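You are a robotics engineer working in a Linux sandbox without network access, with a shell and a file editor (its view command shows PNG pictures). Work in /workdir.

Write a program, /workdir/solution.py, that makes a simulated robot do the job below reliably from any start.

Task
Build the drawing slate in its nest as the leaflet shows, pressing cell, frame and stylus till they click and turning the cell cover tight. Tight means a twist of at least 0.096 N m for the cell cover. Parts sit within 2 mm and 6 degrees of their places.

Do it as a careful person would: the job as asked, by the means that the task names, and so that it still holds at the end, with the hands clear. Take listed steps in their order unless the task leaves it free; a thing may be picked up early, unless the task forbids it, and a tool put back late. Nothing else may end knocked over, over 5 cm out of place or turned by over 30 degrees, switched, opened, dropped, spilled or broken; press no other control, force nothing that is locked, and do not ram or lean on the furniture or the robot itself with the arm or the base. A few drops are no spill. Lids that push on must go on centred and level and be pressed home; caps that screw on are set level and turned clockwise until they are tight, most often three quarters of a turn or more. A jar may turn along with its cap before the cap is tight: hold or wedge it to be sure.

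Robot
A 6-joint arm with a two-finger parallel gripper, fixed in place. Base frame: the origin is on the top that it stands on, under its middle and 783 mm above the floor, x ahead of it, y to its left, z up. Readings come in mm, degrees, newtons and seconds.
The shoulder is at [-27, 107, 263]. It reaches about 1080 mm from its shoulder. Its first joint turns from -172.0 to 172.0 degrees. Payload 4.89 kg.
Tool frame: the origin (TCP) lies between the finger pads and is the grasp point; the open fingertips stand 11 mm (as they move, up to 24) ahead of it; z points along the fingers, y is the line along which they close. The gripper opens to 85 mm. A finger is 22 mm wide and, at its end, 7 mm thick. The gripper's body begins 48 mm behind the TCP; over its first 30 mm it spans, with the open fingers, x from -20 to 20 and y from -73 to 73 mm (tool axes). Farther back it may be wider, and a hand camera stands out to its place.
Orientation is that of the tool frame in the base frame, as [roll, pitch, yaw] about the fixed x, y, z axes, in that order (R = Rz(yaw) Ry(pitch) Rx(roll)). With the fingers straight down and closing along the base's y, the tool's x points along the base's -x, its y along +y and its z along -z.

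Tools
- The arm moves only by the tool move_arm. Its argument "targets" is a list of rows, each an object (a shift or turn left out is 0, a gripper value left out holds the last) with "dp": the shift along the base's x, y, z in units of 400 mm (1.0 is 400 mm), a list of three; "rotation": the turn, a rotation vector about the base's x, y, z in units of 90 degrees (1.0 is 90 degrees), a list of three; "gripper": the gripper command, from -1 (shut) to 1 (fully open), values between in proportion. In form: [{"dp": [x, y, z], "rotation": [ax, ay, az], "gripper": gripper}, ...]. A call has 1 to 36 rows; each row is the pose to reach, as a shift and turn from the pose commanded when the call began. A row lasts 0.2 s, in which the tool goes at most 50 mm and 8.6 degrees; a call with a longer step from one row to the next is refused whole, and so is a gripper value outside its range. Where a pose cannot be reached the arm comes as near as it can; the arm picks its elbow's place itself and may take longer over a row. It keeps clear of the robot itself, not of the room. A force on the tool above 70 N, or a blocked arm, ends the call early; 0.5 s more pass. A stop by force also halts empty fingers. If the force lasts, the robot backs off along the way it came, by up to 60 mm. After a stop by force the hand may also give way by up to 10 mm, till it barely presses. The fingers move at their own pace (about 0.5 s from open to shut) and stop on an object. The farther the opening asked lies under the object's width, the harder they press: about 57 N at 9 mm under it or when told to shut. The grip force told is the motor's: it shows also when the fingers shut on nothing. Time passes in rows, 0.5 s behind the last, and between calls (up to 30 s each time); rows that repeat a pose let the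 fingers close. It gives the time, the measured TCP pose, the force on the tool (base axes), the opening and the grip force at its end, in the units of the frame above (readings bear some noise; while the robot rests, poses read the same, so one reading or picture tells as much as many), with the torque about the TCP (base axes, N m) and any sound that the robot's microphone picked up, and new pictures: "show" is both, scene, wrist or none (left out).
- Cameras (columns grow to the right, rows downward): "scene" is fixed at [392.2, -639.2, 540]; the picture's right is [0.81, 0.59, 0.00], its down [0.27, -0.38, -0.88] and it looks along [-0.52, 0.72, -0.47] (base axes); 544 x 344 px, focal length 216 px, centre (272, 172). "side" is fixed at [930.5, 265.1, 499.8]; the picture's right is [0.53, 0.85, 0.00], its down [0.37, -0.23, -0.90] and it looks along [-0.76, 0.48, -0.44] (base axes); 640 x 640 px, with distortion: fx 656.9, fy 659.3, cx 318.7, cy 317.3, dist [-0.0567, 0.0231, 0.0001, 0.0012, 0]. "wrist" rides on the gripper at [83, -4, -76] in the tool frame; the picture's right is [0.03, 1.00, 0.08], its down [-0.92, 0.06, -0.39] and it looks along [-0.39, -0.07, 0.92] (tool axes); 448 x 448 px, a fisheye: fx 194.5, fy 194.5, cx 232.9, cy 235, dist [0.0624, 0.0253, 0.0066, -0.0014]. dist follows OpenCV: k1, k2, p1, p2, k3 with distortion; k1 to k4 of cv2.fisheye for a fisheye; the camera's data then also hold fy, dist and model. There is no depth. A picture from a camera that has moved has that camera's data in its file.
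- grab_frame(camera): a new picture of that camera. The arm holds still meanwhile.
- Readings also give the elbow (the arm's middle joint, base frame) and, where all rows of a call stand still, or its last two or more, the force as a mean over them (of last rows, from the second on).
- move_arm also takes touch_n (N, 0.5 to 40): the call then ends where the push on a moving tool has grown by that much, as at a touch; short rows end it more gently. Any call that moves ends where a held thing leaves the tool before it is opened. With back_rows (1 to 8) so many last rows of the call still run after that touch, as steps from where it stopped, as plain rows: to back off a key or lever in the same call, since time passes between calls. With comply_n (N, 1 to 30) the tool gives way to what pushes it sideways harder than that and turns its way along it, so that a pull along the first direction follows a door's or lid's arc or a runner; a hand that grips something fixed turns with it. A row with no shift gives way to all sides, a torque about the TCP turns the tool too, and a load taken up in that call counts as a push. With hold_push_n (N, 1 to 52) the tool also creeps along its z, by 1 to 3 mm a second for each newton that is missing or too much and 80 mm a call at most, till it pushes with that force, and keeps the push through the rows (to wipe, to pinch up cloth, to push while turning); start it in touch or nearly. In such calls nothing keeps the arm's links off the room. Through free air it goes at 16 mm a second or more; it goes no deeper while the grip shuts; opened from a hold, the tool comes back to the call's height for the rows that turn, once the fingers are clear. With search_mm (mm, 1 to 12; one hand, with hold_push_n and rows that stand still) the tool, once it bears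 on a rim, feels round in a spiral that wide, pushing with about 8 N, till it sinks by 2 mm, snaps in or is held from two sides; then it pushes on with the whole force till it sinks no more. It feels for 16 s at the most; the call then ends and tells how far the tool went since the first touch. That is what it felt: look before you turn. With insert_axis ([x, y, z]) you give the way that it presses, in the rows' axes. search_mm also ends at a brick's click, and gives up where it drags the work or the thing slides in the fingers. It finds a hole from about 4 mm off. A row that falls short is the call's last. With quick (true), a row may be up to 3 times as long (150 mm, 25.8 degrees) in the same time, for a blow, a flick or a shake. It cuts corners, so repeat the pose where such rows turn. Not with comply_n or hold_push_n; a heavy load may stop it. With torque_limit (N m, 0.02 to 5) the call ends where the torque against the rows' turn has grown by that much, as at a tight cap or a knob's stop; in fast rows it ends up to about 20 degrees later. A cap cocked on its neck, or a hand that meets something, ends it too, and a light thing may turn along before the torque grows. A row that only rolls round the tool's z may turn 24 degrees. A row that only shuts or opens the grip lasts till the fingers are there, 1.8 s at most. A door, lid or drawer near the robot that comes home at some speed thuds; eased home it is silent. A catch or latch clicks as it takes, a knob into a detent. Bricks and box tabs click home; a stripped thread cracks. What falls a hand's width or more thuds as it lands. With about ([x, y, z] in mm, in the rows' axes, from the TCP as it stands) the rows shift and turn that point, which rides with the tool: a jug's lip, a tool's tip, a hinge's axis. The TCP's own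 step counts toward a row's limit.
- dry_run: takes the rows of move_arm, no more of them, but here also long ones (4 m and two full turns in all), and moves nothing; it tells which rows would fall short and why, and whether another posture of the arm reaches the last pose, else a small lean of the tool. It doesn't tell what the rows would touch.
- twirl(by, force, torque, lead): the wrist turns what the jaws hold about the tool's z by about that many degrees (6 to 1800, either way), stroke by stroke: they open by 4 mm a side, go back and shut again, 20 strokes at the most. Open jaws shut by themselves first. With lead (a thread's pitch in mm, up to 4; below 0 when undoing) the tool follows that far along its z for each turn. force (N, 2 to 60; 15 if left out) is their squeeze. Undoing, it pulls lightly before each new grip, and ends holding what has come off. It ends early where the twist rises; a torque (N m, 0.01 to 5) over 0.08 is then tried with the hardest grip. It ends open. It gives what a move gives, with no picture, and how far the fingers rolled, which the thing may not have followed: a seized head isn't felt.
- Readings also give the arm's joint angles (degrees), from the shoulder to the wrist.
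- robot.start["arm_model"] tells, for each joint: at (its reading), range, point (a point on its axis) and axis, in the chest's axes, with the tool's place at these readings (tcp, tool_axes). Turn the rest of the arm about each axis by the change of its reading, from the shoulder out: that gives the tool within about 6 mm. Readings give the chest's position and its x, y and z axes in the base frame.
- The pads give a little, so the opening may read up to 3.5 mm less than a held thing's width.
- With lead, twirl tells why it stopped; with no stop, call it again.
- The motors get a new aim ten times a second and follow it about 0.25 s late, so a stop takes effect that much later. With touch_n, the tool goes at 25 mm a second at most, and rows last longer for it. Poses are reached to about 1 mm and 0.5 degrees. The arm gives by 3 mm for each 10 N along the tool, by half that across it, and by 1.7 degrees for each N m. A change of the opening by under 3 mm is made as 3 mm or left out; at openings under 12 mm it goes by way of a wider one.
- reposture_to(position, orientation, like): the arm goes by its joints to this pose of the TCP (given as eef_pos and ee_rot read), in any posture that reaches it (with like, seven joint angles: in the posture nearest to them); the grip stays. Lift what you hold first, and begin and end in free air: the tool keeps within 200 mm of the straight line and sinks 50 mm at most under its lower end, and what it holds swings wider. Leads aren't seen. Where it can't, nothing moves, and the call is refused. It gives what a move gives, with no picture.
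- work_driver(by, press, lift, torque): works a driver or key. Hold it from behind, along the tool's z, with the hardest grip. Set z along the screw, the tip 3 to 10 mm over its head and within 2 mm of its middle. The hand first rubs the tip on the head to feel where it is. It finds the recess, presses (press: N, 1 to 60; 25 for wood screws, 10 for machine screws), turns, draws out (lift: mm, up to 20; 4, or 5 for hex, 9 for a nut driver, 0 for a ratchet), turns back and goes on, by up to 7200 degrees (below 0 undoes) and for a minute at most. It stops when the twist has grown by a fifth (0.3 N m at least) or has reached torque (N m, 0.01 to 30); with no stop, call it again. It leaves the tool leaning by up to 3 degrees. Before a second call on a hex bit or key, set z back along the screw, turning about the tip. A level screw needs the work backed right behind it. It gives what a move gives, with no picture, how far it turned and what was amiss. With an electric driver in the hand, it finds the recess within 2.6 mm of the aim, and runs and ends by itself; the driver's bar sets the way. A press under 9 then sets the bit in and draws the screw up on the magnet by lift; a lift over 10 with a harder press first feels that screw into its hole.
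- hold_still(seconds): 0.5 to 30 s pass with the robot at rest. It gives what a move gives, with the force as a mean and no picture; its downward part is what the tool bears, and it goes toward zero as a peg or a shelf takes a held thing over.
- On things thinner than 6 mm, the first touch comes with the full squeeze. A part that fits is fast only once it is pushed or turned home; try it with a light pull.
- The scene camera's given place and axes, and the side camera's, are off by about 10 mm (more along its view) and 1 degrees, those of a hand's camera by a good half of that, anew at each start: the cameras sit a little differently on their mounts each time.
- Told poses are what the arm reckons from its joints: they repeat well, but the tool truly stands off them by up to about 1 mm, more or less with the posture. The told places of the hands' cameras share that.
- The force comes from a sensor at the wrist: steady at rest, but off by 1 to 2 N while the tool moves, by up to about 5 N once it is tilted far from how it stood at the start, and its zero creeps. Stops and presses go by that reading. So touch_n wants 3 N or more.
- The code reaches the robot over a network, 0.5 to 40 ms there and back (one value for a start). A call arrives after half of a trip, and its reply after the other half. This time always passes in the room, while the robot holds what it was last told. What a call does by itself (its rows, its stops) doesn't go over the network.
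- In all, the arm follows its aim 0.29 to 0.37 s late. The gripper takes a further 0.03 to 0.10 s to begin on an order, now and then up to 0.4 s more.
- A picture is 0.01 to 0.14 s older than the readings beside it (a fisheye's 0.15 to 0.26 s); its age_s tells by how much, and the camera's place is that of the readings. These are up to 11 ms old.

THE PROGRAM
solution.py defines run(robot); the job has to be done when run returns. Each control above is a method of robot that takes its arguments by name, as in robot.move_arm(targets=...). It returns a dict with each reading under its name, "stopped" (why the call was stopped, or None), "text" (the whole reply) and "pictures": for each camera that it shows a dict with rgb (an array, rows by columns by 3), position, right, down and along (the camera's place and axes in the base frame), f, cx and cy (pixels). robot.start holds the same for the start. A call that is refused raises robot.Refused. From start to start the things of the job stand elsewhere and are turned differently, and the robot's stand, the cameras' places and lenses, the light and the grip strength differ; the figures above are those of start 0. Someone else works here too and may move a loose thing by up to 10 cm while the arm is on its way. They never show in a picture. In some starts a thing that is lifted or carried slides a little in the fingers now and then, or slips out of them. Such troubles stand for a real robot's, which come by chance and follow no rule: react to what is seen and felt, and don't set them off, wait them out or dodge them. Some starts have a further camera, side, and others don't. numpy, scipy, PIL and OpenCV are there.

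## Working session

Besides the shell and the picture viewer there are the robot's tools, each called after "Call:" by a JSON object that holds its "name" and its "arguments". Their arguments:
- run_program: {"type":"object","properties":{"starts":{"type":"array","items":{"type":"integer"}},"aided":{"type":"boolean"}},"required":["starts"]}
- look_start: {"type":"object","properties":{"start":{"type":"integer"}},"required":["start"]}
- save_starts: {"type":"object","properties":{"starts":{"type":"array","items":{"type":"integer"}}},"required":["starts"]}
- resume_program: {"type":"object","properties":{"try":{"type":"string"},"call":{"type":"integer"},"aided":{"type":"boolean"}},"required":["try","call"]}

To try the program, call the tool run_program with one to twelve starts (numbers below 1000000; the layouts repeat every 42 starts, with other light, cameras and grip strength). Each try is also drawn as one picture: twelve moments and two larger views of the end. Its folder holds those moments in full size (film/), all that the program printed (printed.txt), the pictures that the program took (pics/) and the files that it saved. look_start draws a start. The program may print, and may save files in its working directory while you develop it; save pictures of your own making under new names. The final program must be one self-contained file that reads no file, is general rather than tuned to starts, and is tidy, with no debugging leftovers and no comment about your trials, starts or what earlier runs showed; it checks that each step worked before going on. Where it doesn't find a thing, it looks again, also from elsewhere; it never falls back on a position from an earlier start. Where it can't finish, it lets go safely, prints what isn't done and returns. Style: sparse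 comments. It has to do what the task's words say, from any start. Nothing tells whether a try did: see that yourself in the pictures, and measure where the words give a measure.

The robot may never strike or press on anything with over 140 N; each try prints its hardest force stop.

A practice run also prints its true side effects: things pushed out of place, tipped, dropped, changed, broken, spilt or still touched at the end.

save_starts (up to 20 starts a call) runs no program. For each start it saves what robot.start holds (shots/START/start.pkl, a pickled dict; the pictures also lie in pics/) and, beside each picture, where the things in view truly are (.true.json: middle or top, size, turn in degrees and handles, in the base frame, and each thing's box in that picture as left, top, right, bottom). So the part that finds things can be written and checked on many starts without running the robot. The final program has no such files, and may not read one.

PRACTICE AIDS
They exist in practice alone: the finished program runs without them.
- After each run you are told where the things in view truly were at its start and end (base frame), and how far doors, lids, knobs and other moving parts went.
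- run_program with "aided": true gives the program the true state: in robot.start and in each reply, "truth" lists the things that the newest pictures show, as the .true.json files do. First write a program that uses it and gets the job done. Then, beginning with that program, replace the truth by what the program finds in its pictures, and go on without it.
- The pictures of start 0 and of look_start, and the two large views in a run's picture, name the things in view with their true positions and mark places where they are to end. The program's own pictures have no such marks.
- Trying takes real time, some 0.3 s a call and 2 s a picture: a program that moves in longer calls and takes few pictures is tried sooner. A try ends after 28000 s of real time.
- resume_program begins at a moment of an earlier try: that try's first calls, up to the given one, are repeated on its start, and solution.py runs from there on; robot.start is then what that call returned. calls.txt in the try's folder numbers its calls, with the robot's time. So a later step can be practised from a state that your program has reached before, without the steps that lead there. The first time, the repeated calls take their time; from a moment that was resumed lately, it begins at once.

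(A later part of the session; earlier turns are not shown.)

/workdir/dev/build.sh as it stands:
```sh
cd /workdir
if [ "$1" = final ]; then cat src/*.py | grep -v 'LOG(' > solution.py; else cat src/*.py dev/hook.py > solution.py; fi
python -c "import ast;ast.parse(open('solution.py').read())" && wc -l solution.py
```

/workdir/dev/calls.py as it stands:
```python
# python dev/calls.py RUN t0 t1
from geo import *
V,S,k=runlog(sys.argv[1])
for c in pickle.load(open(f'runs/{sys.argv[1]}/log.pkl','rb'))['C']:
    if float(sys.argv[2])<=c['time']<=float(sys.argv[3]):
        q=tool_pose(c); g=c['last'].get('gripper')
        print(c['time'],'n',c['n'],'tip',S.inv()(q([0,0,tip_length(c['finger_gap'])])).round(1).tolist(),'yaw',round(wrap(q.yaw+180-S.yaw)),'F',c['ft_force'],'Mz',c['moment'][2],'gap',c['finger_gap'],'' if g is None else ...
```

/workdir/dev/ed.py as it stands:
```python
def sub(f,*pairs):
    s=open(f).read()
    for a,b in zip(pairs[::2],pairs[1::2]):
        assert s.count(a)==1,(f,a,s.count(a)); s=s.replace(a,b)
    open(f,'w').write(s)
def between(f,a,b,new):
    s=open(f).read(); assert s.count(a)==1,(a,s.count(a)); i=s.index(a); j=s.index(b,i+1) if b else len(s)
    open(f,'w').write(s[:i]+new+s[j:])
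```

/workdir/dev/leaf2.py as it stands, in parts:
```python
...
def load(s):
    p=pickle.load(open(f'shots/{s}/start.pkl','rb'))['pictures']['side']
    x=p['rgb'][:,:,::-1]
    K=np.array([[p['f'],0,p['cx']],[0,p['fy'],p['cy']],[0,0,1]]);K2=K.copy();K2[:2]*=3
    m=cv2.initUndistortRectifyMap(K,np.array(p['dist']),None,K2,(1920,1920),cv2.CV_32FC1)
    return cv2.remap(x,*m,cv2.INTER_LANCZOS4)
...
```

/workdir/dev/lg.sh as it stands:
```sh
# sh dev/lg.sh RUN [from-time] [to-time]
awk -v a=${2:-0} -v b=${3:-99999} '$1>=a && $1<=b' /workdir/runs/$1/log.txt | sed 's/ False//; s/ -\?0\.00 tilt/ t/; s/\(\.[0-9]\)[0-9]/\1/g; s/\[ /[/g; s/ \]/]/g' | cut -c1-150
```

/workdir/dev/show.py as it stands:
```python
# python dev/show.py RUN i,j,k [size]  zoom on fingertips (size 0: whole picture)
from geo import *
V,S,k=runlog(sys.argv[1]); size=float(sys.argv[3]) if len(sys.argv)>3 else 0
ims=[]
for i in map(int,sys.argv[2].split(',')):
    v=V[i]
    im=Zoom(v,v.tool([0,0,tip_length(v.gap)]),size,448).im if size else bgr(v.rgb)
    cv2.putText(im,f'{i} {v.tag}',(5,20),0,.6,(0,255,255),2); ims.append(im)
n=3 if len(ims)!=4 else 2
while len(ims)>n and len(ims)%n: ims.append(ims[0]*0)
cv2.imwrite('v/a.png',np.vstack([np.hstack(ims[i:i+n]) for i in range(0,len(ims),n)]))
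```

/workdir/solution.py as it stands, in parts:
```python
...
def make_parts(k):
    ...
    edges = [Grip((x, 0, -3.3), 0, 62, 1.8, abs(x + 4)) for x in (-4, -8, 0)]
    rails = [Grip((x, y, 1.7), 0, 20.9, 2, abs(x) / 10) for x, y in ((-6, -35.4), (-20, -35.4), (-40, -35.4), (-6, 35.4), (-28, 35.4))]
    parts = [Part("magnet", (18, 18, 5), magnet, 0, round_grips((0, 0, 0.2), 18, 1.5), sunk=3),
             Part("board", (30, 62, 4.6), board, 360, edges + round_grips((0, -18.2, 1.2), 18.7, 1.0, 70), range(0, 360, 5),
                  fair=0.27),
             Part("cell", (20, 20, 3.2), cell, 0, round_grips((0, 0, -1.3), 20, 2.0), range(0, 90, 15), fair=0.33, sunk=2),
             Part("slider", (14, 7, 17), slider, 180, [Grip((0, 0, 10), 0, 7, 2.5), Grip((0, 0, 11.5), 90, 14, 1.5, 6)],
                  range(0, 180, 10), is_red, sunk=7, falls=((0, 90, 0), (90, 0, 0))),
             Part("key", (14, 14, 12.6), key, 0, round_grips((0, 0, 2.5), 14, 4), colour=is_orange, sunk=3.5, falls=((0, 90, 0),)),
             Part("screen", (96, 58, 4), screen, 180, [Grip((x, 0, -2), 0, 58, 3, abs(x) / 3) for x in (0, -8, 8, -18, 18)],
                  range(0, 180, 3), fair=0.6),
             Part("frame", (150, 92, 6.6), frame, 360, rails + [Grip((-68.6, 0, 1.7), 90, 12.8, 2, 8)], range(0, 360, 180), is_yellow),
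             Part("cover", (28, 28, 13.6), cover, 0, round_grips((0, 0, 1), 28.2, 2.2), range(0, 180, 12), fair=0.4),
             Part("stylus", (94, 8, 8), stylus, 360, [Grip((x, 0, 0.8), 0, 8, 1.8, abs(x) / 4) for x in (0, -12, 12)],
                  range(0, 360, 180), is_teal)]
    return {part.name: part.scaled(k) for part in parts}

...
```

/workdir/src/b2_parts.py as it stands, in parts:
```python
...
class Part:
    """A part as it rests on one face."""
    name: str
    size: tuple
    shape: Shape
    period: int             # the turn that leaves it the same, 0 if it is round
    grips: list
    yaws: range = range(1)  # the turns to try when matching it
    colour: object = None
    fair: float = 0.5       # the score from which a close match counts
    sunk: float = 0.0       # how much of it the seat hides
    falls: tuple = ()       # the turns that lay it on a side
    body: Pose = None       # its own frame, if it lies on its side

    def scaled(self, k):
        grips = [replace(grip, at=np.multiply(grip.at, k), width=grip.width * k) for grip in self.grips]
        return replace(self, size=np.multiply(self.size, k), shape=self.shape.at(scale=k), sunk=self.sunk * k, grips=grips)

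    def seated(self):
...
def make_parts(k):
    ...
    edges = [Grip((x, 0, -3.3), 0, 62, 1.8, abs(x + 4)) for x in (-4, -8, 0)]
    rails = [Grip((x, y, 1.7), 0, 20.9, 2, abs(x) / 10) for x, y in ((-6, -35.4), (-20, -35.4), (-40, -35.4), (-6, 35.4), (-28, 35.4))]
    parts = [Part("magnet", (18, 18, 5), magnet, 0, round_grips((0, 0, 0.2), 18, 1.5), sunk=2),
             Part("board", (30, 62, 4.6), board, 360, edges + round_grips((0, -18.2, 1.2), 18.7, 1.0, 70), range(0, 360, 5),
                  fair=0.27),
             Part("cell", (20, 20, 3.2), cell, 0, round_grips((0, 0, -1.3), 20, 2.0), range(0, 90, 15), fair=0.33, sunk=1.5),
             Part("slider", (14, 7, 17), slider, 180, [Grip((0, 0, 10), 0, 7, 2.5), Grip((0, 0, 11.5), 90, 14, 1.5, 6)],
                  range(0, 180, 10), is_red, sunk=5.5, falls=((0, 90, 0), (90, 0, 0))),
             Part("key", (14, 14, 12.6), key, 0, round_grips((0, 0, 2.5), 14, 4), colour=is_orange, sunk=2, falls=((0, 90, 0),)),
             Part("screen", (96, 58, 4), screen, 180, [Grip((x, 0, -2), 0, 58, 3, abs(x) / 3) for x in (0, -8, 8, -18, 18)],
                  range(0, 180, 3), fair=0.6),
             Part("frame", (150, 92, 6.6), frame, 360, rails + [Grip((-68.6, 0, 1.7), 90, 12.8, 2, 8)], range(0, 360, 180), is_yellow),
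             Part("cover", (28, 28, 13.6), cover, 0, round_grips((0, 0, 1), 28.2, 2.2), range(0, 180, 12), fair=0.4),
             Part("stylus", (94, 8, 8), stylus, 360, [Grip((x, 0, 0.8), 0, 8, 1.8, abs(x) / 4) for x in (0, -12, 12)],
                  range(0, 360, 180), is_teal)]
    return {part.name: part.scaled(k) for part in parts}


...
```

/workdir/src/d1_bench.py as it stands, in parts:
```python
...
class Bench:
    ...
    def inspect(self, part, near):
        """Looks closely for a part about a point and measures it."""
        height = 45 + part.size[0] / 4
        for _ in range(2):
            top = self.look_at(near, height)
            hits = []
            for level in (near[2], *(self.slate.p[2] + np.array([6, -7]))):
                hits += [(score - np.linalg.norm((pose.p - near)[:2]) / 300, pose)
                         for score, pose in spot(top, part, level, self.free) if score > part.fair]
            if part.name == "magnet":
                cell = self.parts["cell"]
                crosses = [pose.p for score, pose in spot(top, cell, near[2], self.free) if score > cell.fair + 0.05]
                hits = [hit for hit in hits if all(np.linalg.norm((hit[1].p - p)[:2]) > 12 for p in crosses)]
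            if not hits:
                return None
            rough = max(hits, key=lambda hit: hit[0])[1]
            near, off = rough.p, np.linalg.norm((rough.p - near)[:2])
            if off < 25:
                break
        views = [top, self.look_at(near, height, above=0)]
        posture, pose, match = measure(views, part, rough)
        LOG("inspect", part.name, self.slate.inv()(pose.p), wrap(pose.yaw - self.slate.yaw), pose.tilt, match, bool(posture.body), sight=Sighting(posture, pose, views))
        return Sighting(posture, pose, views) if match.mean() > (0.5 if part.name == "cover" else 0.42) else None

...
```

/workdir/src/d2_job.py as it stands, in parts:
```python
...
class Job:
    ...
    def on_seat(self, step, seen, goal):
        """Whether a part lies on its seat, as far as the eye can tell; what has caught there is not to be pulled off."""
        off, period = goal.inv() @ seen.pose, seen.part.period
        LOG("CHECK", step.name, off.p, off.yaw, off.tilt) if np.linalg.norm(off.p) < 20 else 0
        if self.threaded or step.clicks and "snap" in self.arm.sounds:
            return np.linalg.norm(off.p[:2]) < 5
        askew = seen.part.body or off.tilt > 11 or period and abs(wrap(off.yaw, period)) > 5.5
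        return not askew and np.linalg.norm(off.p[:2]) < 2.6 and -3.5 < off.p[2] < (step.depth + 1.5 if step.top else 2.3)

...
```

```bash
cd /workdir && cat > dev/e.py <<'EOF'
from ed import *
f='src/b2_parts.py'
sub(f,'''    fair: float = 0.5       # the score from which a close match counts
''','''    fair: float = 0.5       # the score from which a rough match counts
    sure: float = 0.42      # the share of its edges that a close fit has to find
''','range(0, 360, 180), is_yellow),','range(0, 360, 180),\n                  is_yellow, sure=0.28),','fair=0.4),','fair=0.4, sure=0.5),','colour=is_orange, sunk=2','colour=is_orange, sunk=3')
sub('src/d1_bench.py','(0.5 if part.name == "cover" else 0.42)','part.sure')
sub('src/d2_job.py','off.tilt > 11','off.tilt > 15')
EOF
python dev/e.py; sh dev/build.sh; grep -h "inspect frame" runs/0[23]*/log.txt | sed 's/.*\(\[[0-9. ]*\]\) False.*/\1/' | tr '\n' ' '
```

```text
1523 solution.py
[0.78 0.69] [0.75 0.68] [0.76 0.67] [0.78 0.76] [0.8 0.73] [0.78 0.69] [0.79 0.7 ] [0.77 0.73] [0.76 0.7 ] [0.78 0.69] [0.8 0.75] [0.74 0.73] [0.76 0.71] [0.76 0.79] [0.78 0.54] [0.69 0.73] [0.81 0.73] [0.79 0.75] [0.75 0.76] [0.78 0.82] [0.72 0.44] [0.74 0.62] [0.72 0.57] [0.73 0.66] [0.67 0.64] [0.67 0.66] [0.8 0.66] [0.62 0.42] [0.63 0.53] [0.8 0.73] [0.67 0.69] [0.68 0.66] [0.74 0.7 ] [0.57 0.56] [0.55 0.56] [0.8 0.75] [0.77 0.68] [0.72 0.73] [0.65 0.61] [0.85 0.78] [0.57 0.61] [0.61 0.46] [0.85 0.84] [0.67 0.62] [0.66 0.59] [0.8 0.81] [0.44 0.7 ] [0.49 0.71] [0.7 0.69] [0.55 0.58] [0.49 0.51] [0.81 0.81] [0.57 0.35] [0.62 0.55] [0.72 0.54] [0.6 0.64] [0.58 0.39] [0.67 0.59] [0.34 0.48] [0.36 0.47] [0.37 0.5 ] [0.35 0.47] [0.38 0.48] [0.38 0.46] [0.42 0.51] [0.88 0.85] [0.79 0.79] [0.78 0.59] [0.74 0.73] [0.68 0.45] [0.69 0.53] [0.78 0.66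] [0.75 0.77] [0.73 0.65] 
```

Call:
{"name": "run_program", "arguments": {"starts": [12,13,14,15,18,19,21,22], "aided": true}}

```text
start 12: the program ran to its end; ended at 879 s after 489 calls; force stops 0; side effects: none; picture: runs/034_start12/film.png
truly, at the start (base frame, mm): round magnet middle [284.0, 914.0, 10.0], turned 92.0 degrees; round magnet middle [303.0, 828.0, 10.0], turned 77.0 degrees; slate circuit board middle [298.0, 549.0, 12.0], turned 116.0 degrees; erase key middle [359.0, 811.0, 2.0], turned -127.0 degrees; lock slider middle [329.0, 663.0, 4.0], turned -163.0 degrees; screen panel middle [320.0, 431.0, 12.0], turned 77.0 degrees; coin cell middle [326.0, 729.0, 9.0], turned 118.0 degrees; slate frame middle [143.0, 443.0, 13.0], turned 147.0 degrees; cell cover middle [336.0, 874.0, 2.0], turned 84.0 degrees; stylus middle [264.0, 744.0, -1.0], turned -97.0 degrees; slate parts board middle [278.0, 468.0, 5.0], turned 103.0 degrees
truly, at the end (base frame, mm): round magnet middle [171.0, 756.0, 9.0], turned 40.0 degrees; round magnet middle [180.0, 710.0, 9.0], turned 119.0 degrees; slate circuit board middle [162.0, 807.0, 14.0], turned 100.0 degrees; erase key middle [181.0, 810.0, 20.0], turned -140.0 degrees; lock slider middle [208.0, 775.0, 15.0], turned -80.0 degrees; screen panel middle [176.0, 733.0, 15.0], turned 100.0 degrees; coin cell middle [146.0, 804.0, 15.0], turned 129.0 degrees; slate frame middle [172.0, 752.0, 20.0], turned 100.0 degrees; cell cover middle [146.0, 805.0, 26.0], turned 64.0 degrees; stylus middle [137.0, 726.0, 26.0], turned 100.0 degrees; slate back middle [172.0, 752.0, 11.0], turned 100.0 degrees; small parts board middle [300.0, 847.0, 1.0], turned 101.0 degrees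; slate leaflet middle [113.0, 1061.0, 129.0], turned 99.0 degrees; slate parts board middle [278.0, 468.0, 5.0], turned 103.0 degrees; battery middle [-153.0, 847.0, 5.0], turned -85.0 degrees; front shell middle [-158.0, 802.0, 5.0], turned 93.0 degrees
troubles 0

start 13: the program ran to its end; ended at 845 s after 481 calls; force stops 0; side effects: none; picture: runs/034_start13/film.png
truly, at the start (base frame, mm): round magnet middle [468.0, -606.0, 10.0], turned 131.0 degrees; round magnet middle [611.0, -754.0, 10.0], turned -52.0 degrees; slate circuit board middle [427.0, -407.0, 8.0], turned 127.0 degrees; erase key middle [400.0, -557.0, -1.0], turned 28.0 degrees; lock slider middle [598.0, -379.0, 1.0], turned 68.0 degrees; screen panel middle [360.0, -326.0, 8.0], turned 128.0 degrees; coin cell middle [542.0, -677.0, 9.0], turned -32.0 degrees; slate frame middle [483.0, -258.0, 13.0], turned 166.0 degrees; cell cover middle [579.0, -709.0, 6.0], turned -114.0 degrees; stylus middle [276.0, -444.0, -3.0], turned 102.0 degrees; slate parts board middle [408.0, -335.0, 2.0], turned -50.0 degrees; front shell middle [676.0, -183.0, 3.0], turned -46.0 degrees; battery middle [701.0, -221.0, 3.0], turned 136.0 degrees; toy handle number two middle [709.0, -214.0, -1.0], turned 136.0 degrees; slate back middle [615.0, -537.0, 7.0], turned -48.0 degrees
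truly, at the end (base frame, mm): round magnet middle [590.0, -508.0, 5.0], turned 158.0 degrees; round magnet middle [617.0, -540.0, 5.0], turned -52.0 degrees; slate circuit board middle [648.0, -574.0, 9.0], turned -48.0 degrees; erase key middle [635.0, -585.0, 15.0], turned 101.0 degrees; lock slider middle [598.0, -572.0, 11.0], turned 132.0 degrees; screen panel middle [603.0, -524.0, 11.0], turned 131.0 degrees; coin cell middle [658.0, -564.0, 10.0], turned -17.0 degrees; slate frame middle [615.0, -537.0, 16.0], turned -49.0 degrees; cell cover middle [659.0, -565.0, 20.0], turned -146.0 degrees; stylus middle [629.0, -502.0, 21.0], turned -49.0 degrees; slate back middle [615.0, -537.0, 7.0], turned -49.0 degrees; small parts board middle [558.0, -696.0, 0.0], turned -45.0 degrees; slate leaflet middle [838.0, -777.0, 127.0], turned -48.0 degrees; slate parts board middle [408.0, -335.0, 2.0], turned -50.0 degrees; battery middle [941.0, -447.0, 3.0], turned 127.0 degrees; front shell middle [922.0, -406.0, 3.0], turned -55.0 degrees
troubles 0

start 14: the program ran to its end; ended at 809 s after 464 calls; force stops 0; side effects: none; picture: runs/034_start14/film.png
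truly, at the start (base frame, mm): round magnet middle [746.0, -98.0, 9.0], turned 174.0 degrees; round magnet middle [944.0, -107.0, 9.0], turned -9.0 degrees; slate circuit board middle [643.0, -23.0, 12.0], turned -179.0 degrees; erase key middle [832.0, -44.0, 1.0], turned -56.0 degrees; lock slider middle [754.0, 144.0, 3.0], turned 57.0 degrees; screen panel middle [523.0, 3.0, 11.0], turned 170.0 degrees; coin cell middle [846.0, -99.0, 8.0], turned 7.0 degrees; slate frame middle [448.0, 90.0, 10.0], turned -141.0 degrees; cell cover middle [934.0, -167.0, 2.0], turned -37.0 degrees; stylus middle [508.0, -88.0, 5.0], turned 91.0 degrees
truly, at the end (base frame, mm): round magnet middle [826.0, 37.0, 8.0], turned -127.0 degrees; round magnet middle [780.0, 40.0, 8.0], turned -7.0 degrees; slate circuit board middle [878.0, 33.0, 13.0], turned -4.0 degrees; erase key middle [877.0, 13.0, 19.0], turned -1.0 degrees; lock slider middle [837.0, -4.0, 14.0], turned -4.0 degrees; screen panel middle [803.0, 39.0, 14.0], turned 176.0 degrees; coin cell middle [879.0, 49.0, 14.0], turned 25.0 degrees; slate frame middle [823.0, 37.0, 19.0], turned -4.0 degrees; cell cover middle [880.0, 49.0, 25.0], turned -14.0 degrees; stylus middle [807.0, 77.0, 25.0], turned -4.0 degrees; slate back middle [823.0, 37.0, 10.0], turned -4.0 degrees; small parts board middle [870.0, -103.0, 1.0], turned -3.0 degrees; slate parts board middle [575.0, 26.0, 4.0], turned -11.0 degrees; slate leaflet middle [1156.0, 30.0, 125.0], turned -5.0 degrees; battery middle [993.0, 329.0, 4.0], turned 171.0 degrees; front shell middle [950.0, 345.0, 4.0], turned -11.0 degrees
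troubles 1

start 15: the program ran to its end; ended at 884 s after 499 calls; force stops 0; side effects: none; picture: runs/034_start15/film.png
truly, at the start (base frame, mm): round magnet middle [945.0, 41.0, 7.0], turned -142.0 degrees; round magnet middle [859.0, -16.0, 7.0], turned 58.0 degrees; slate circuit board middle [625.0, -56.0, 8.0], turned 7.0 degrees; erase key middle [1004.0, 35.0, -2.0], turned -5.0 degrees; lock slider middle [806.0, 41.0, -1.0], turned -169.0 degrees; screen panel middle [529.0, -114.0, 7.0], turned 17.0 degrees; coin cell middle [770.0, -74.0, 6.0], turned -113.0 degrees; slate frame middle [493.0, 3.0, 12.0], turned 114.0 degrees; cell cover middle [967.0, 69.0, 5.0], turned 86.0 degrees; stylus middle [714.0, -60.0, -4.0], turned -43.0 degrees; toy handle number two middle [447.0, 252.0, -2.0], turned -145.0 degrees; battery middle [453.0, 243.0, 1.0], turned -145.0 degrees; front shell middle [411.0, 226.0, 2.0], turned 33.0 degrees; foam tray middle [326.0, 574.0, 16.0], turned -147.0 degrees; front shell middle [677.0, 424.0, 2.0], turned 24.0 degrees; foam tray middle [115.0, 435.0, 16.0], turned -146.0 degrees
truly, at the end (base frame, mm): round magnet middle [750.0, 100.0, 5.0], turned -112.0 degrees; round magnet middle [713.0, 78.0, 5.0], turned 103.0 degrees; slate circuit board middle [792.0, 125.0, 9.0], turned 31.0 degrees; erase key middle [801.0, 110.0, 14.0], turned 10.0 degrees; lock slider middle [779.0, 73.0, 10.0], turned -150.0 degrees; screen panel middle [731.0, 89.0, 10.0], turned 30.0 degrees; coin cell middle [784.0, 138.0, 10.0], turned -165.0 degrees; slate frame middle [746.0, 98.0, 15.0], turned 31.0 degrees; cell cover middle [784.0, 138.0, 20.0], turned -55.0 degrees; stylus middle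 [713.0, 120.0, 21.0], turned 31.0 degrees; slate back middle [746.0, 98.0, 6.0], turned 31.0 degrees; small parts board middle [879.0, 1.0, -2.0], turned 35.0 degrees; slate parts board middle [548.0, -62.0, 1.0], turned 28.0 degrees; slate leaflet middle [1026.0, 272.0, 125.0], turned 31.0 degrees; battery middle [453.0, 243.0, 1.0], turned -145.0 degrees; battery middle [721.0, 435.0, 1.0], turned -154.0 degrees
troubles 0

start 18: the program ran to its end; ended at 875 s after 494 calls; force stops 0; side effects: none; picture: runs/034_start18/film.png
truly, at the start (base frame, mm): round magnet middle [205.0, 678.0, 11.0], turned 94.0 degrees; round magnet middle [233.0, 880.0, 11.0], turned -95.0 degrees; slate circuit board middle [92.0, 563.0, 11.0], turned -114.0 degrees; erase key middle [286.0, 895.0, 1.0], turned -7.0 degrees; lock slider middle [277.0, 759.0, 4.0], turned -129.0 degrees; screen panel middle [86.0, 452.0, 11.0], turned -104.0 degrees; coin cell middle [219.0, 782.0, 10.0], turned 110.0 degrees; slate frame middle [-45.0, 479.0, 11.0], turned -7.0 degrees; cell cover middle [166.0, 825.0, 2.0], turned 131.0 degrees; stylus middle [126.0, 639.0, -1.0], turned -176.0 degrees; slate parts board middle [53.0, 499.0, 4.0], turned 84.0 degrees; slate back middle [74.0, 772.0, 9.0], turned 82.0 degrees; small parts board middle [223.0, 806.0, 2.0], turned 82.0 degrees; battery middle [-222.0, 633.0, 5.0], turned -94.0 degrees; front shell middle [-235.0, 590.0, 5.0], turned 84.0 degrees; toy handle number two middle [-234.0, 634.0, 1.0], turned -94.0 degrees
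truly, at the end (base frame, mm): round magnet middle [68.0, 734.0, 8.0], turned 114.0 degrees; round magnet middle [75.0, 776.0, 8.0], turned -108.0 degrees; slate circuit board middle [82.0, 822.0, 12.0], turned 82.0 degrees; erase key middle [99.0, 820.0, 17.0], turned -44.0 degrees; lock slider middle [112.0, 782.0, 14.0], turned -98.0 degrees; screen panel middle [72.0, 755.0, 14.0], turned -98.0 degrees; coin cell middle [67.0, 824.0, 13.0], turned 50.0 degrees; slate frame middle [74.0, 772.0, 18.0], turned 82.0 degrees; cell cover middle [67.0, 825.0, 23.0], turned 132.0 degrees; stylus middle [37.0, 760.0, 24.0], turned 82.0 degrees; slate back middle [74.0, 772.0, 9.0], turned 82.0 degrees; small parts board middle [223.0, 806.0, 2.0], turned 82.0 degrees; slate leaflet middle [113.0, 1098.0, 139.0], turned 82.0 degrees; slate parts board middle [53.0, 499.0, 4.0], turned 84.0 degrees; battery middle [-206.0, 962.0, 5.0], turned -103.0 degrees; front shell middle [-224.0, 921.0, 5.0], turned 75.0 degrees
troubles 0

start 19: the program ran to its end; ended at 1035 s after 574 calls; force stops 0; side effects: none; picture: runs/034_start19/film.png
truly, at the start (base frame, mm): round magnet middle [159.0, 744.0, 11.0], turned -81.0 degrees; round magnet middle [168.0, 845.0, 11.0], turned -85.0 degrees; slate circuit board middle [86.0, 620.0, 10.0], turned -104.0 degrees; erase key middle [172.0, 900.0, 7.0], turned 1.0 degrees; lock slider middle [219.0, 843.0, 3.0], turned 17.0 degrees; screen panel middle [57.0, 518.0, 10.0], turned 91.0 degrees; coin cell middle [192.0, 943.0, 10.0], turned 91.0 degrees; slate frame middle [8.0, 646.0, 12.0], turned 101.0 degrees; cell cover middle [119.0, 890.0, 1.0], turned -21.0 degrees; stylus middle [-9.0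, 403.0, -2.0], turned -28.0 degrees; slate parts board middle [38.0, 564.0, 3.0], turned 76.0 degrees; slate back middle [25.0, 820.0, 8.0], turned 82.0 degrees; front shell middle [-282.0, 636.0, 5.0], turned 84.0 degrees; battery middle [-269.0, 680.0, 5.0], turned -94.0 degrees; toy handle number two middle [-281.0, 680.0, 1.0], turned -94.0 degrees; battery lead middle [-306.0, 662.0, 11.0]
truly, at the end (base frame, mm): round magnet middle [26.0, 824.0, 7.0], turned 1.0 degrees; round magnet middle [20.0, 784.0, 7.0], turned -3.0 degrees; slate circuit board middle [32.0, 870.0, 11.0], turned 82.0 degrees; erase key middle [49.0, 868.0, 16.0], turned -125.0 degrees; lock slider middle [63.0, 831.0, 13.0], turned 82.0 degrees; screen panel middle [23.0, 804.0, 13.0], turned 82.0 degrees; coin cell middle [18.0, 872.0, 12.0], turned -128.0 degrees; slate frame middle [25.0, 821.0, 17.0], turned 82.0 degrees; cell cover middle [18.0, 872.0, 22.0], turned -108.0 degrees; stylus middle [-11.0, 809.0, 22.0], turned 82.0 degrees; slate back middle [25.0, 821.0, 8.0], turned 82.0 degrees; small parts board middle [177.0, 871.0, 2.0], turned 80.0 degrees; slate leaflet middle [62.0, 1146.0, 131.0], turned 82.0 degrees; slate parts board middle [38.0, 564.0, 3.0], turned 76.0 degrees; battery middle [-255.0, 1009.0, 5.0], turned -103.0 degrees; front shell middle [-273.0, 967.0, 5.0], turned 75.0 degrees
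troubles 1

start 21: the program ran to its end; ended at 804 s after 481 calls; force stops 0; side effects: none; picture: runs/034_start21/film.png
truly, at the start (base frame, mm): round magnet middle [261.0, 688.0, 6.0], turned 56.0 degrees; round magnet middle [283.0, 789.0, 6.0], turned -67.0 degrees; slate circuit board middle [155.0, 600.0, 8.0], turned -81.0 degrees; erase key middle [193.0, 379.0, -2.0], turned -58.0 degrees; lock slider middle [17.0, 722.0, 0.0], turned -43.0 degrees; screen panel middle [129.0, 488.0, 7.0], turned -98.0 degrees; coin cell middle [310.0, 895.0, 5.0], turned -91.0 degrees; slate frame middle [26.0, 569.0, 10.0], turned 61.0 degrees; cell cover middle [208.0, 782.0, -2.0], turned 133.0 degrees; stylus middle [228.0, 590.0, 1.0], turned 97.0 degrees; slate parts board middle [109.0, 538.0, 0.0], turned 78.0 degrees; slate back middle [125.0, 787.0, 6.0], turned 80.0 degrees; small parts board middle [291.0, 815.0, -2.0], turned 78.0 degrees; battery middle [-176.0, 660.0, 1.0], turned -96.0 degrees
truly, at the end (base frame, mm): round magnet middle [125.0, 791.0, 4.0], turned -14.0 degrees; round magnet middle [118.0, 748.0, 4.0], turned -92.0 degrees; slate circuit board middle [135.0, 839.0, 8.0], turned 79.0 degrees; erase key middle [152.0, 835.0, 14.0], turned -48.0 degrees; lock slider middle [165.0, 796.0, 10.0], turned -101.0 degrees; screen panel middle [122.0, 770.0, 10.0], turned -101.0 degrees; coin cell middle [120.0, 842.0, 10.0], turned -151.0 degrees; slate frame middle [125.0, 787.0, 15.0], turned 79.0 degrees; cell cover middle [119.0, 842.0, 20.0], turned -159.0 degrees; stylus middle [86.0, 776.0, 20.0], turned 80.0 degrees; slate back middle [125.0, 787.0, 6.0], turned 79.0 degrees; small parts board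 middle [291.0, 815.0, -2.0], turned 78.0 degrees; slate parts board middle [109.0, 538.0, 0.0], turned 78.0 degrees; slate leaflet middle [162.0, 1109.0, 122.0], turned 79.0 degrees; battery middle [-176.0, 660.0, 1.0], turned -96.0 degrees; front shell middle [-167.0, 947.0, 2.0], turned 73.0 degrees
troubles 0

start 22: the program ran to its end; ended at 777 s after 455 calls; force stops 0; side effects: none; picture: runs/034_start22/film.png
truly, at the start (base frame, mm): round magnet middle [224.0, 688.0, 5.0], turned -128.0 degrees; round magnet middle [242.0, 777.0, 5.0], turned 78.0 degrees; slate circuit board middle [156.0, 596.0, 6.0], turned 98.0 degrees; erase key middle [275.0, 586.0, -4.0], turned -176.0 degrees; lock slider middle [296.0, 803.0, -2.0], turned -122.0 degrees; screen panel middle [152.0, 484.0, 5.0], turned -85.0 degrees; coin cell middle [259.0, 869.0, 4.0], turned 101.0 degrees; slate frame middle [-27.0, 591.0, 3.0], turned -3.0 degrees; cell cover middle [178.0, 742.0, -3.0], turned 71.0 degrees; stylus middle [222.0, 526.0, 6.0], turned 86.0 degrees; slate parts board middle [122.0, 533.0, -1.0], turned 86.0 degrees; slate back middle [103.0, 776.0, 4.0], turned 81.0 degrees; small parts board middle [247.0, 800.0, -3.0], turned 78.0 degrees; front shell middle [-209.0, 600.0, 0.0], turned 83.0 degrees; battery middle [-196.0, 643.0, 0.0], turned -95.0 degrees
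truly, at the end (base frame, mm): round magnet middle [104.0, 780.0, 3.0], turned -137.0 degrees; round magnet middle [98.0, 740.0, 3.0], turned 157.0 degrees; slate circuit board middle [112.0, 826.0, 7.0], turned 81.0 degrees; erase key middle [128.0, 822.0, 12.0], turned -111.0 degrees; lock slider middle [141.0, 786.0, 8.0], turned -99.0 degrees; screen panel middle [101.0, 760.0, 8.0], turned -99.0 degrees; coin cell middle [97.0, 828.0, 8.0], turned -11.0 degrees; slate frame middle [103.0, 777.0, 13.0], turned 81.0 degrees; cell cover middle [97.0, 828.0, 17.0], turned 73.0 degrees; stylus middle [67.0, 765.0, 18.0], turned 81.0 degrees; slate back middle [103.0, 777.0, 4.0], turned 81.0 degrees; small parts board middle [247.0, 800.0, -3.0], turned 78.0 degrees; slate parts board middle [122.0, 533.0, -1.0], turned 86.0 degrees; slate leaflet middle [157.0, 1109.0, 118.0], turned 82.0 degrees; battery middle [-173.0, 972.0, 0.0], turned -104.0 degrees; front shell middle [-192.0, 931.0, 0.0], turned 74.0 degrees
troubles 1
```

```bash
cd /workdir && python dev/sum.py 034
```

```text
034_start12 snaps 3 twist ['1.60'] repokes 1 slid [] cost ['146:25', '203:27'] Fmax 33 ok
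034_start13 snaps 3 twist ['1.50'] repokes 0 slid [] cost ['197:27'] Fmax 46 ok
034_start14 snaps 3 twist ['11.30'] repokes 0 slid [] cost [] Fmax 34 ok
      752 #94 stylus something is in the way beside the stylus
034_start15 snaps 3 twist ['1.60'] repokes 0 slid [] cost [] Fmax 31 ok
034_start18 snaps 3 twist ['1.40'] repokes 0 slid [] cost ['202:51', '237:29', '642:36'] Fmax 47 ok
034_start19 snaps 3 twist ['1.40'] repokes 0 slid [] cost ['228:33', '351:101', '381:30', '705:32', '741:48'] Fmax 28 ok
      723 #104 cover the cover was not gripped
034_start21 snaps 3 twist ['10.60'] repokes 0 slid [] cost ['355:61'] Fmax 38 ok
034_start22 snaps 3 twist ['1.70'] repokes 0 slid ['405:2.50'] cost [] Fmax 43 ok
      512 #76 frame stopped in row 5: the held thing left the tool; the commanded pose is now th
```

```bash
cd /workdir && sh dev/lg.sh 034_start14 700 790 | grep -v "^.*push"; echo; sh dev/lg.sh 034_start19 345 400;  sh dev/lg.sh 034_start19 700 790; echo; sh dev/lg.sh 034_start21 350 380;  grep -h twist runs/034_start21/log.txt runs/033_start7/log.txt| tail -9 | tr '\n' ' '; echo;  sh dev/lg.sh 034_start22 490 580
```

```text
  719 #91 stroke 31 0.0 4.9 0.2 [-0.7, -0.7, 1.7] 1.4 0.1
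  722 #91 twist 11.3
  722 #91 turned 9.9 8.0 11.4  stopped in row 7: the torque grew by the amount asked; the c
  734 #91 press cover -0.3
  736 #91 HEIGHT cover -0.4 
  742 #93 inspect stylus [-304.9 -146.8 -3.] 94.6 0.3 [0.8 0.8] | err [-0.2 0.6 -1.1] 0.5 tilt 5
  742 #93 choose 7.4 8.4 [0. 0. 25.2] lean 0.0 yaw -0.0
  749 #94 pre [-0.0 -0.0 0.0] [0.8 0.8 0.8] | err [-0.3 0.5 -1.0] 0.4 tilt 5
  752 #94 touched 12.5
  752 #94 TROUBLE stylus something is in the way beside the stylus
  761 #96 inspect stylus [-305.7 -146.8 -1.6] 94.2 0.7 [0.8 0.8] | err [-1.0 0.6 0.3] -0.8 tilt 6
  761 #96 choose 9.1 8.4 [-12.6 0. 25.2] lean 0.0 yaw -0.0
  767 #97 pre [0.1 -0.0 -0.1] [0.8 0.8 0.2] | err [-0.9 0.5 0.1] -0.7 tilt 6
  772 #98 grip [-0.4 0. -0.2] -0.0 21.9 | hand [-11.7 -0.2 -3.0] 180 tilt 6
  778 #99 carried -0.0 | hand [-12.4 -0.3 -2.7] -180 tilt 6
  785 #100 poke 0 0 [0.0 0.1 -1.0] slid 0.5

  351 #54 inspect cell [144.3 -148.7 7.0] -81.5 0.0 [0.9 0.7] | err [1.0 0.0 0.2] t 0
  351 #54 choose 101.4 18.6 [0. 2.1 24.2] lean 12.0 yaw -60.0
  357 #55 pre [0.0 -0.0 -0.5] [0.9 0.6 0.7] | err [1.1 0.0 -0.2] t 0
  362 #56 grip [0.4 -0. 0.1] -0.1 21.7 | hand [6.2 0.1 -2.8] -180 tilt 0
  370 #57 shelved [0.2 0.2 2.3] | hand [6.3 -0.0 -2.5] 180 tilt 0
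  381 #59 inspect cell [-16.9 21.3 1.9] -59.9 0.0 [0.9 0.8] | err [0.4 0.4 -0.6] t 0
  381 #59 choose 30.1 18.6 [-5.2 3. 23.1] lean 0.0 yaw -60.2
  389 #60 pre [-0.0 0.0 0.1] [0.9 0.7 0.7] | err [0.4 0.4 -0.5] t 0
  705 #102 inspect cover [81.7 -83.7 -7.7] 75.9 0.0 [0.7 0.7] | err [1.1 -0.1 -0.6] t 0
  705 #102 choose 32.1 26.3 [-5.2 1.4 26.5] lean 18.0 yaw -15.0
  713 #103 pre [0.0 0.0 -0.2] [0.7 0.7 0.8] | err [1.1 -0.0 -0.8] t 0
  723 #104 grip [-0.8 -0. -2.4] -3.0 1.1 | hand [0.1 0.5 -1.1] 16 tilt 0
  723 #104 TROUBLE cover the cover was not gripped
  741 #106 inspect cover [83.3 -83.4 -9.1] 78.9 0.0 [0.5 0.7] | err [1.0 0.5 -1.9] t 0
  741 #106 choose 48.1 26.3 [1.0 3.8 26.5] lean 30.0 yaw -45.0
  751 #107 pre [-0.1 -0.3 1.4] [0.6 0.5 0.7] | err [0.8 0.1 -0.5] t 0
  759 #108 grip [0.2 0. -0.3] -0.4 21.5 | hand [6.7 0.0 -4.8] 106 tilt 2
  763 #109 carried -0.4 | hand [7.1 0.7 -4.9] 107 tilt 2
  777 #110 poke 0 0 [-0.9 -0.1 -1.6] slid 0.0

  355 #50 inspect slider [-82.6 94.8 -7.8] -122.5 0.0 [0.9 0.9] | err [-0.2 0.2 -0.5] 0.2 tilt 0
  355 #50 choose 61.6 13.8 [-0. -10. 35.8] lean 0.0 yaw -90.0
  361 #51 pre [-0.0 0.0 -0.2] [0.9 0.8 0.9] | err [-0.3 0.3 -0.7] 0.1 tilt 0
  366 #52 grip [-0.4 0. 0.1] 0.1 18.0 | hand [-9.6 0.4 2.0] 90 tilt 1
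  371 #53 carried 0.1 | hand [-10.0 0.3 1.5] 89 tilt 1
  377 #54 poke 0 0 [0.1 0.2 0.3] slid 0.0
  666 #93 twist -0.10   667 #93 twist -0.10   668 #93 twist 0.10   669 #93 twist 0.10   671 #93 twist -0.10   672 #93 twist -0.10   673 #93 twist -0.20   721 #93 twist 10.60   780 #101 twist 3.60 
  490 #74 inspect frame [-203.3 98.7 -0.4] -84.2 5.3 [0.8 0.8] | err [-0.3 0.1 -0.6] -0.2 tilt 6
  490 #74 choose 7.1 19.6 [-5.6 -33.2 25.8] lean 0.0 yaw 0.0
  495 #75 pre [-0.0 -0.0 -0.0] [0.8 0.8 0.5] | err [-0.4 0.0 -0.6] -0.1 tilt 6
  510 #76 grip [-0.2 -0. 0.3] -0.4 17.8 | hand [-5.7 33.6 -5.5] -180 tilt 6
  512 #76 TROUBLE frame stopped in row 5: the held thing left the tool; the commanded pose is now the measured one
  519 #78 inspect frame [-194.7 93.1 -0.] -80.4 5.3 [0.7 0.5] | err [-0.2 0.1 -0.1] 0.5 tilt 6
  519 #78 choose 6.4 19.6 [-5.6 -33.2 25.8] lean 0.0 yaw 0.0
  522 #79 pre [-0.2 0.0 0.1] [0.6 0.5 0.7] | err [-0.5 0.0 -0.0] 0.5 tilt 6
  527 #80 grip [0.0 0. 0.2] -0.4 18.3 | hand [-6.2 33.9 -5.9] 180 tilt 6
  533 #81 carried -0.4 | hand [-5.0 33.0 -6.4] -180 tilt 1
  538 #82 poke 0 0 [-0.2 -0.1 -2.3] slid 0.0
  548 #84 inspect frame [0.5 0.1 10.8] 0.0 0.2 [0.6 0.6] | err [-0.5 0.0 0.0] 0.0 tilt 0
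  548 #84 CHECK frame [0.5 0.1 1.9] 0.0 0.1
  554 #84 press frame 1.4
  556 #84 push 8 1.3 
  558 #84 push 14 1.2 
  559 #84 push 20 1.0 
  561 #84 push 27 0.8 
  563 #84 push 34 0.5 
  565 #84 push 42 -1.5 snap
  567 #84 HEIGHT frame 0.5 snap
  574 #86 inspect frame [-0.2 -0.5 9.4] 0.1 0.0 [0.6 0.5] | err [0.0 0.2 -0.3] 0.1 tilt 0
  574 #86 CHECK frame [-0.2 -0.5 0.5] 0.1 0.2
  579 #88 inspect cover [-21.7 -79.2 -7.5] -10.0 0.0 [0.7 0.7] | err [-0.5 0.7 -1.3] t 0
  579 #88 choose 2.2 26.4 [0. 0. 24.8] lean 0.0 yaw -59.8
```

```bash
cd /workdir && python dev/calls.py 034_start14 748 754; python dev/calls.py 034_start19 716 724; for r in 034_start14 034_start21 033_start7; do grep -h "turned\|stroke" runs/$r/log.txt | tail -4 | cut -c1-90; done; python dev/show.py 034_start19 103,104,108 90
```

```text
748.9 n 23 tip [-305.2, -147.0, 17.7] yaw 95 F [-0.3, 0.1, 1.0] Mz 0.02 gap 24.8 24.4 0.1   
750.5 n 5 tip [-305.1, -146.7, 10.9] yaw 95 F [-0.1, 0.0, 0.8] Mz 0.01 gap 16.0 16.4 0.1   
751.5 n 9 tip [-305.1, -146.7, 10.5] yaw 95 F [0.1, 0.4, 1.7] Mz 0.01 gap 16.0  0.0 {'touch_n': 3.5} stopped in row 3: the force on the tool changed by as much a 
752.9 n 3 tip [-305.1, -146.7, 10.7] yaw 95 F [-0.1, 0.4, 0.9] Mz 0.0 gap 22.1 22.0 0.1   
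716.5 n 5 tip [82.3, -82.1, 14.0] yaw 63 F [1.2, -0.3, -0.6] Mz 0.03 gap 34.3 34.3 0.0   
718.2 n 5 tip [82.4, -82.3, 14.0] yaw 63 F [0.6, 0.4, -0.6] Mz 0.04 gap 34.3 34.3 0.0   
721.2 n 12 tip [82.6, -82.0, -3.5] yaw 63 F [0.7, -0.5, -0.6] Mz 0.02 gap 34.3  0.2 {'touch_n': 3.5}  
722.9 n 3 tip [83.4, -82.3, -1.9] yaw 63 F [1.9, -0.1, 3.9] Mz 0.02 gap 23.3 22.3 1.1   
  687 #91 stroke 31 0.00 26.37 -1.17 [0.2, 0.2, 1.2] 0.10 0.10
  697 #91 turned 89.59 6.59 1.60  stopped in row 32: the torque grew by the amount asked; 
  719 #91 stroke 31 0.00 4.96 0.24 [-0.7, -0.7, 1.7] 1.40 0.10
  722 #91 turned 9.99 8.00 11.40  stopped in row 7: the torque grew by the amount asked; t
  693 #93 stroke 31 3.00 24.74 -0.64 [0.3, -0.2, 0.4] -0.10 -0.10
  700 #93 turned 89.87 7.37 -0.10  
  714 #93 stroke 31 3.00 4.65 0.05 [-0.5, -0.3, 2.5] -0.10 0.00
  721 #93 turned 71.07 5.60 10.60  stopped in row 29: the torque grew by the amount asked;
  753 #101 stroke 31 9.00 4.40 0.40 [-0.3, -0.5, -1.0] 0.30 0.00
  760 #101 turned 89.62 5.36 0.10  
  774 #101 stroke 31 9.00 23.42 -0.92 [-0.1, -0.1, 0.1] 0.00 0.00
  780 #101 turned 40.82 5.18 3.60  stopped in row 17: the torque grew by the amount asked;
```

View /workdir/v/a.png

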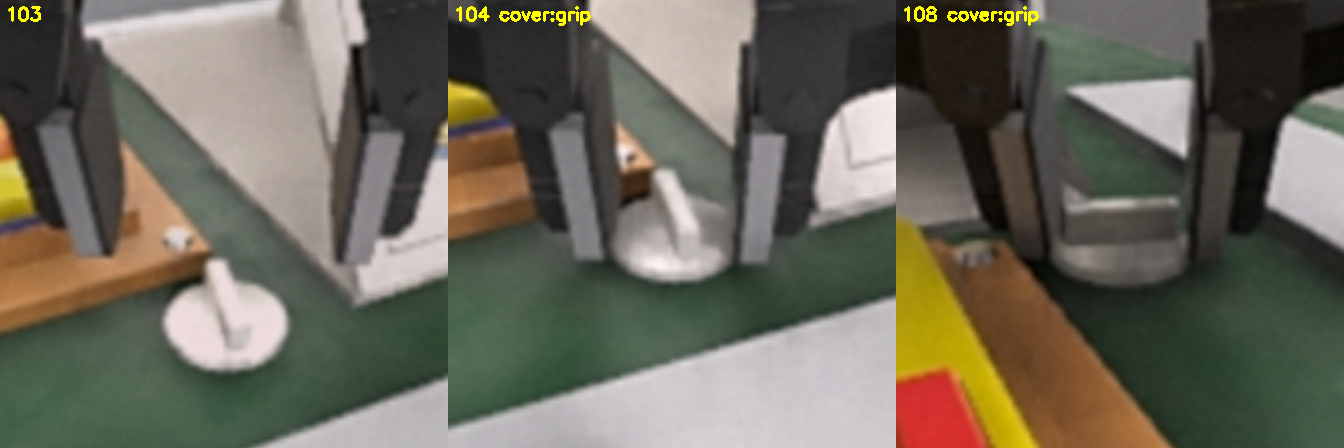

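```bash
cd /workdir && cat > dev/t.py <<'EOF'
import pickle,glob,numpy as np
D=[]
for f in sorted(glob.glob('runs/03[1-4]*/log.pkl')):
    C=pickle.load(open(f,'rb'))['C']
    for a,b in zip(C,C[1:]):
        if 'touch_n' in b['opt'] and b['stopped']:
            d=np.subtract(b['ft_force'],a['ft_force']); D.append((round(d[2],1),f[5:-8],b['time'],round(np.hypot(*d[:2]),1)))
D.sort(); print(len(D),np.percentile([d[0] for d in D],[1,5,10,25,50,75,95,100])); print(D[:10])
EOF
python dev/t.py
```

```text
399 [-0.3  -0.01  0.1   0.5   0.8   1.1   1.5   4.1 ]
[(np.float64(-1.0), '034_start15', 176.8, np.float64(0.7)), (np.float64(-0.4), '031_start2', 166.9, np.float64(0.2)), (np.float64(-0.4), '032_start24', 479.2, np.float64(0.7)), (np.float64(-0.3), '031_start2', 312.2, np.float64(0.5)), (np.float64(-0.3), '031_start2', 634.4, np.float64(1.3)), (np.float64(-0.3), '033_start10', 576.3, np.float64(0.6)), (np.float64(-0.3), '033_start7', 830.5, np.float64(0.2)), (np.float64(-0.3), '034_start13', 832.5, np.float64(0.7)), (np.float64(-0.2), '031_start32', 230.6, np.float64(0.3)), (np.float64(-0.2), '033_start7', 543.3, np.float64(0.9))]
```

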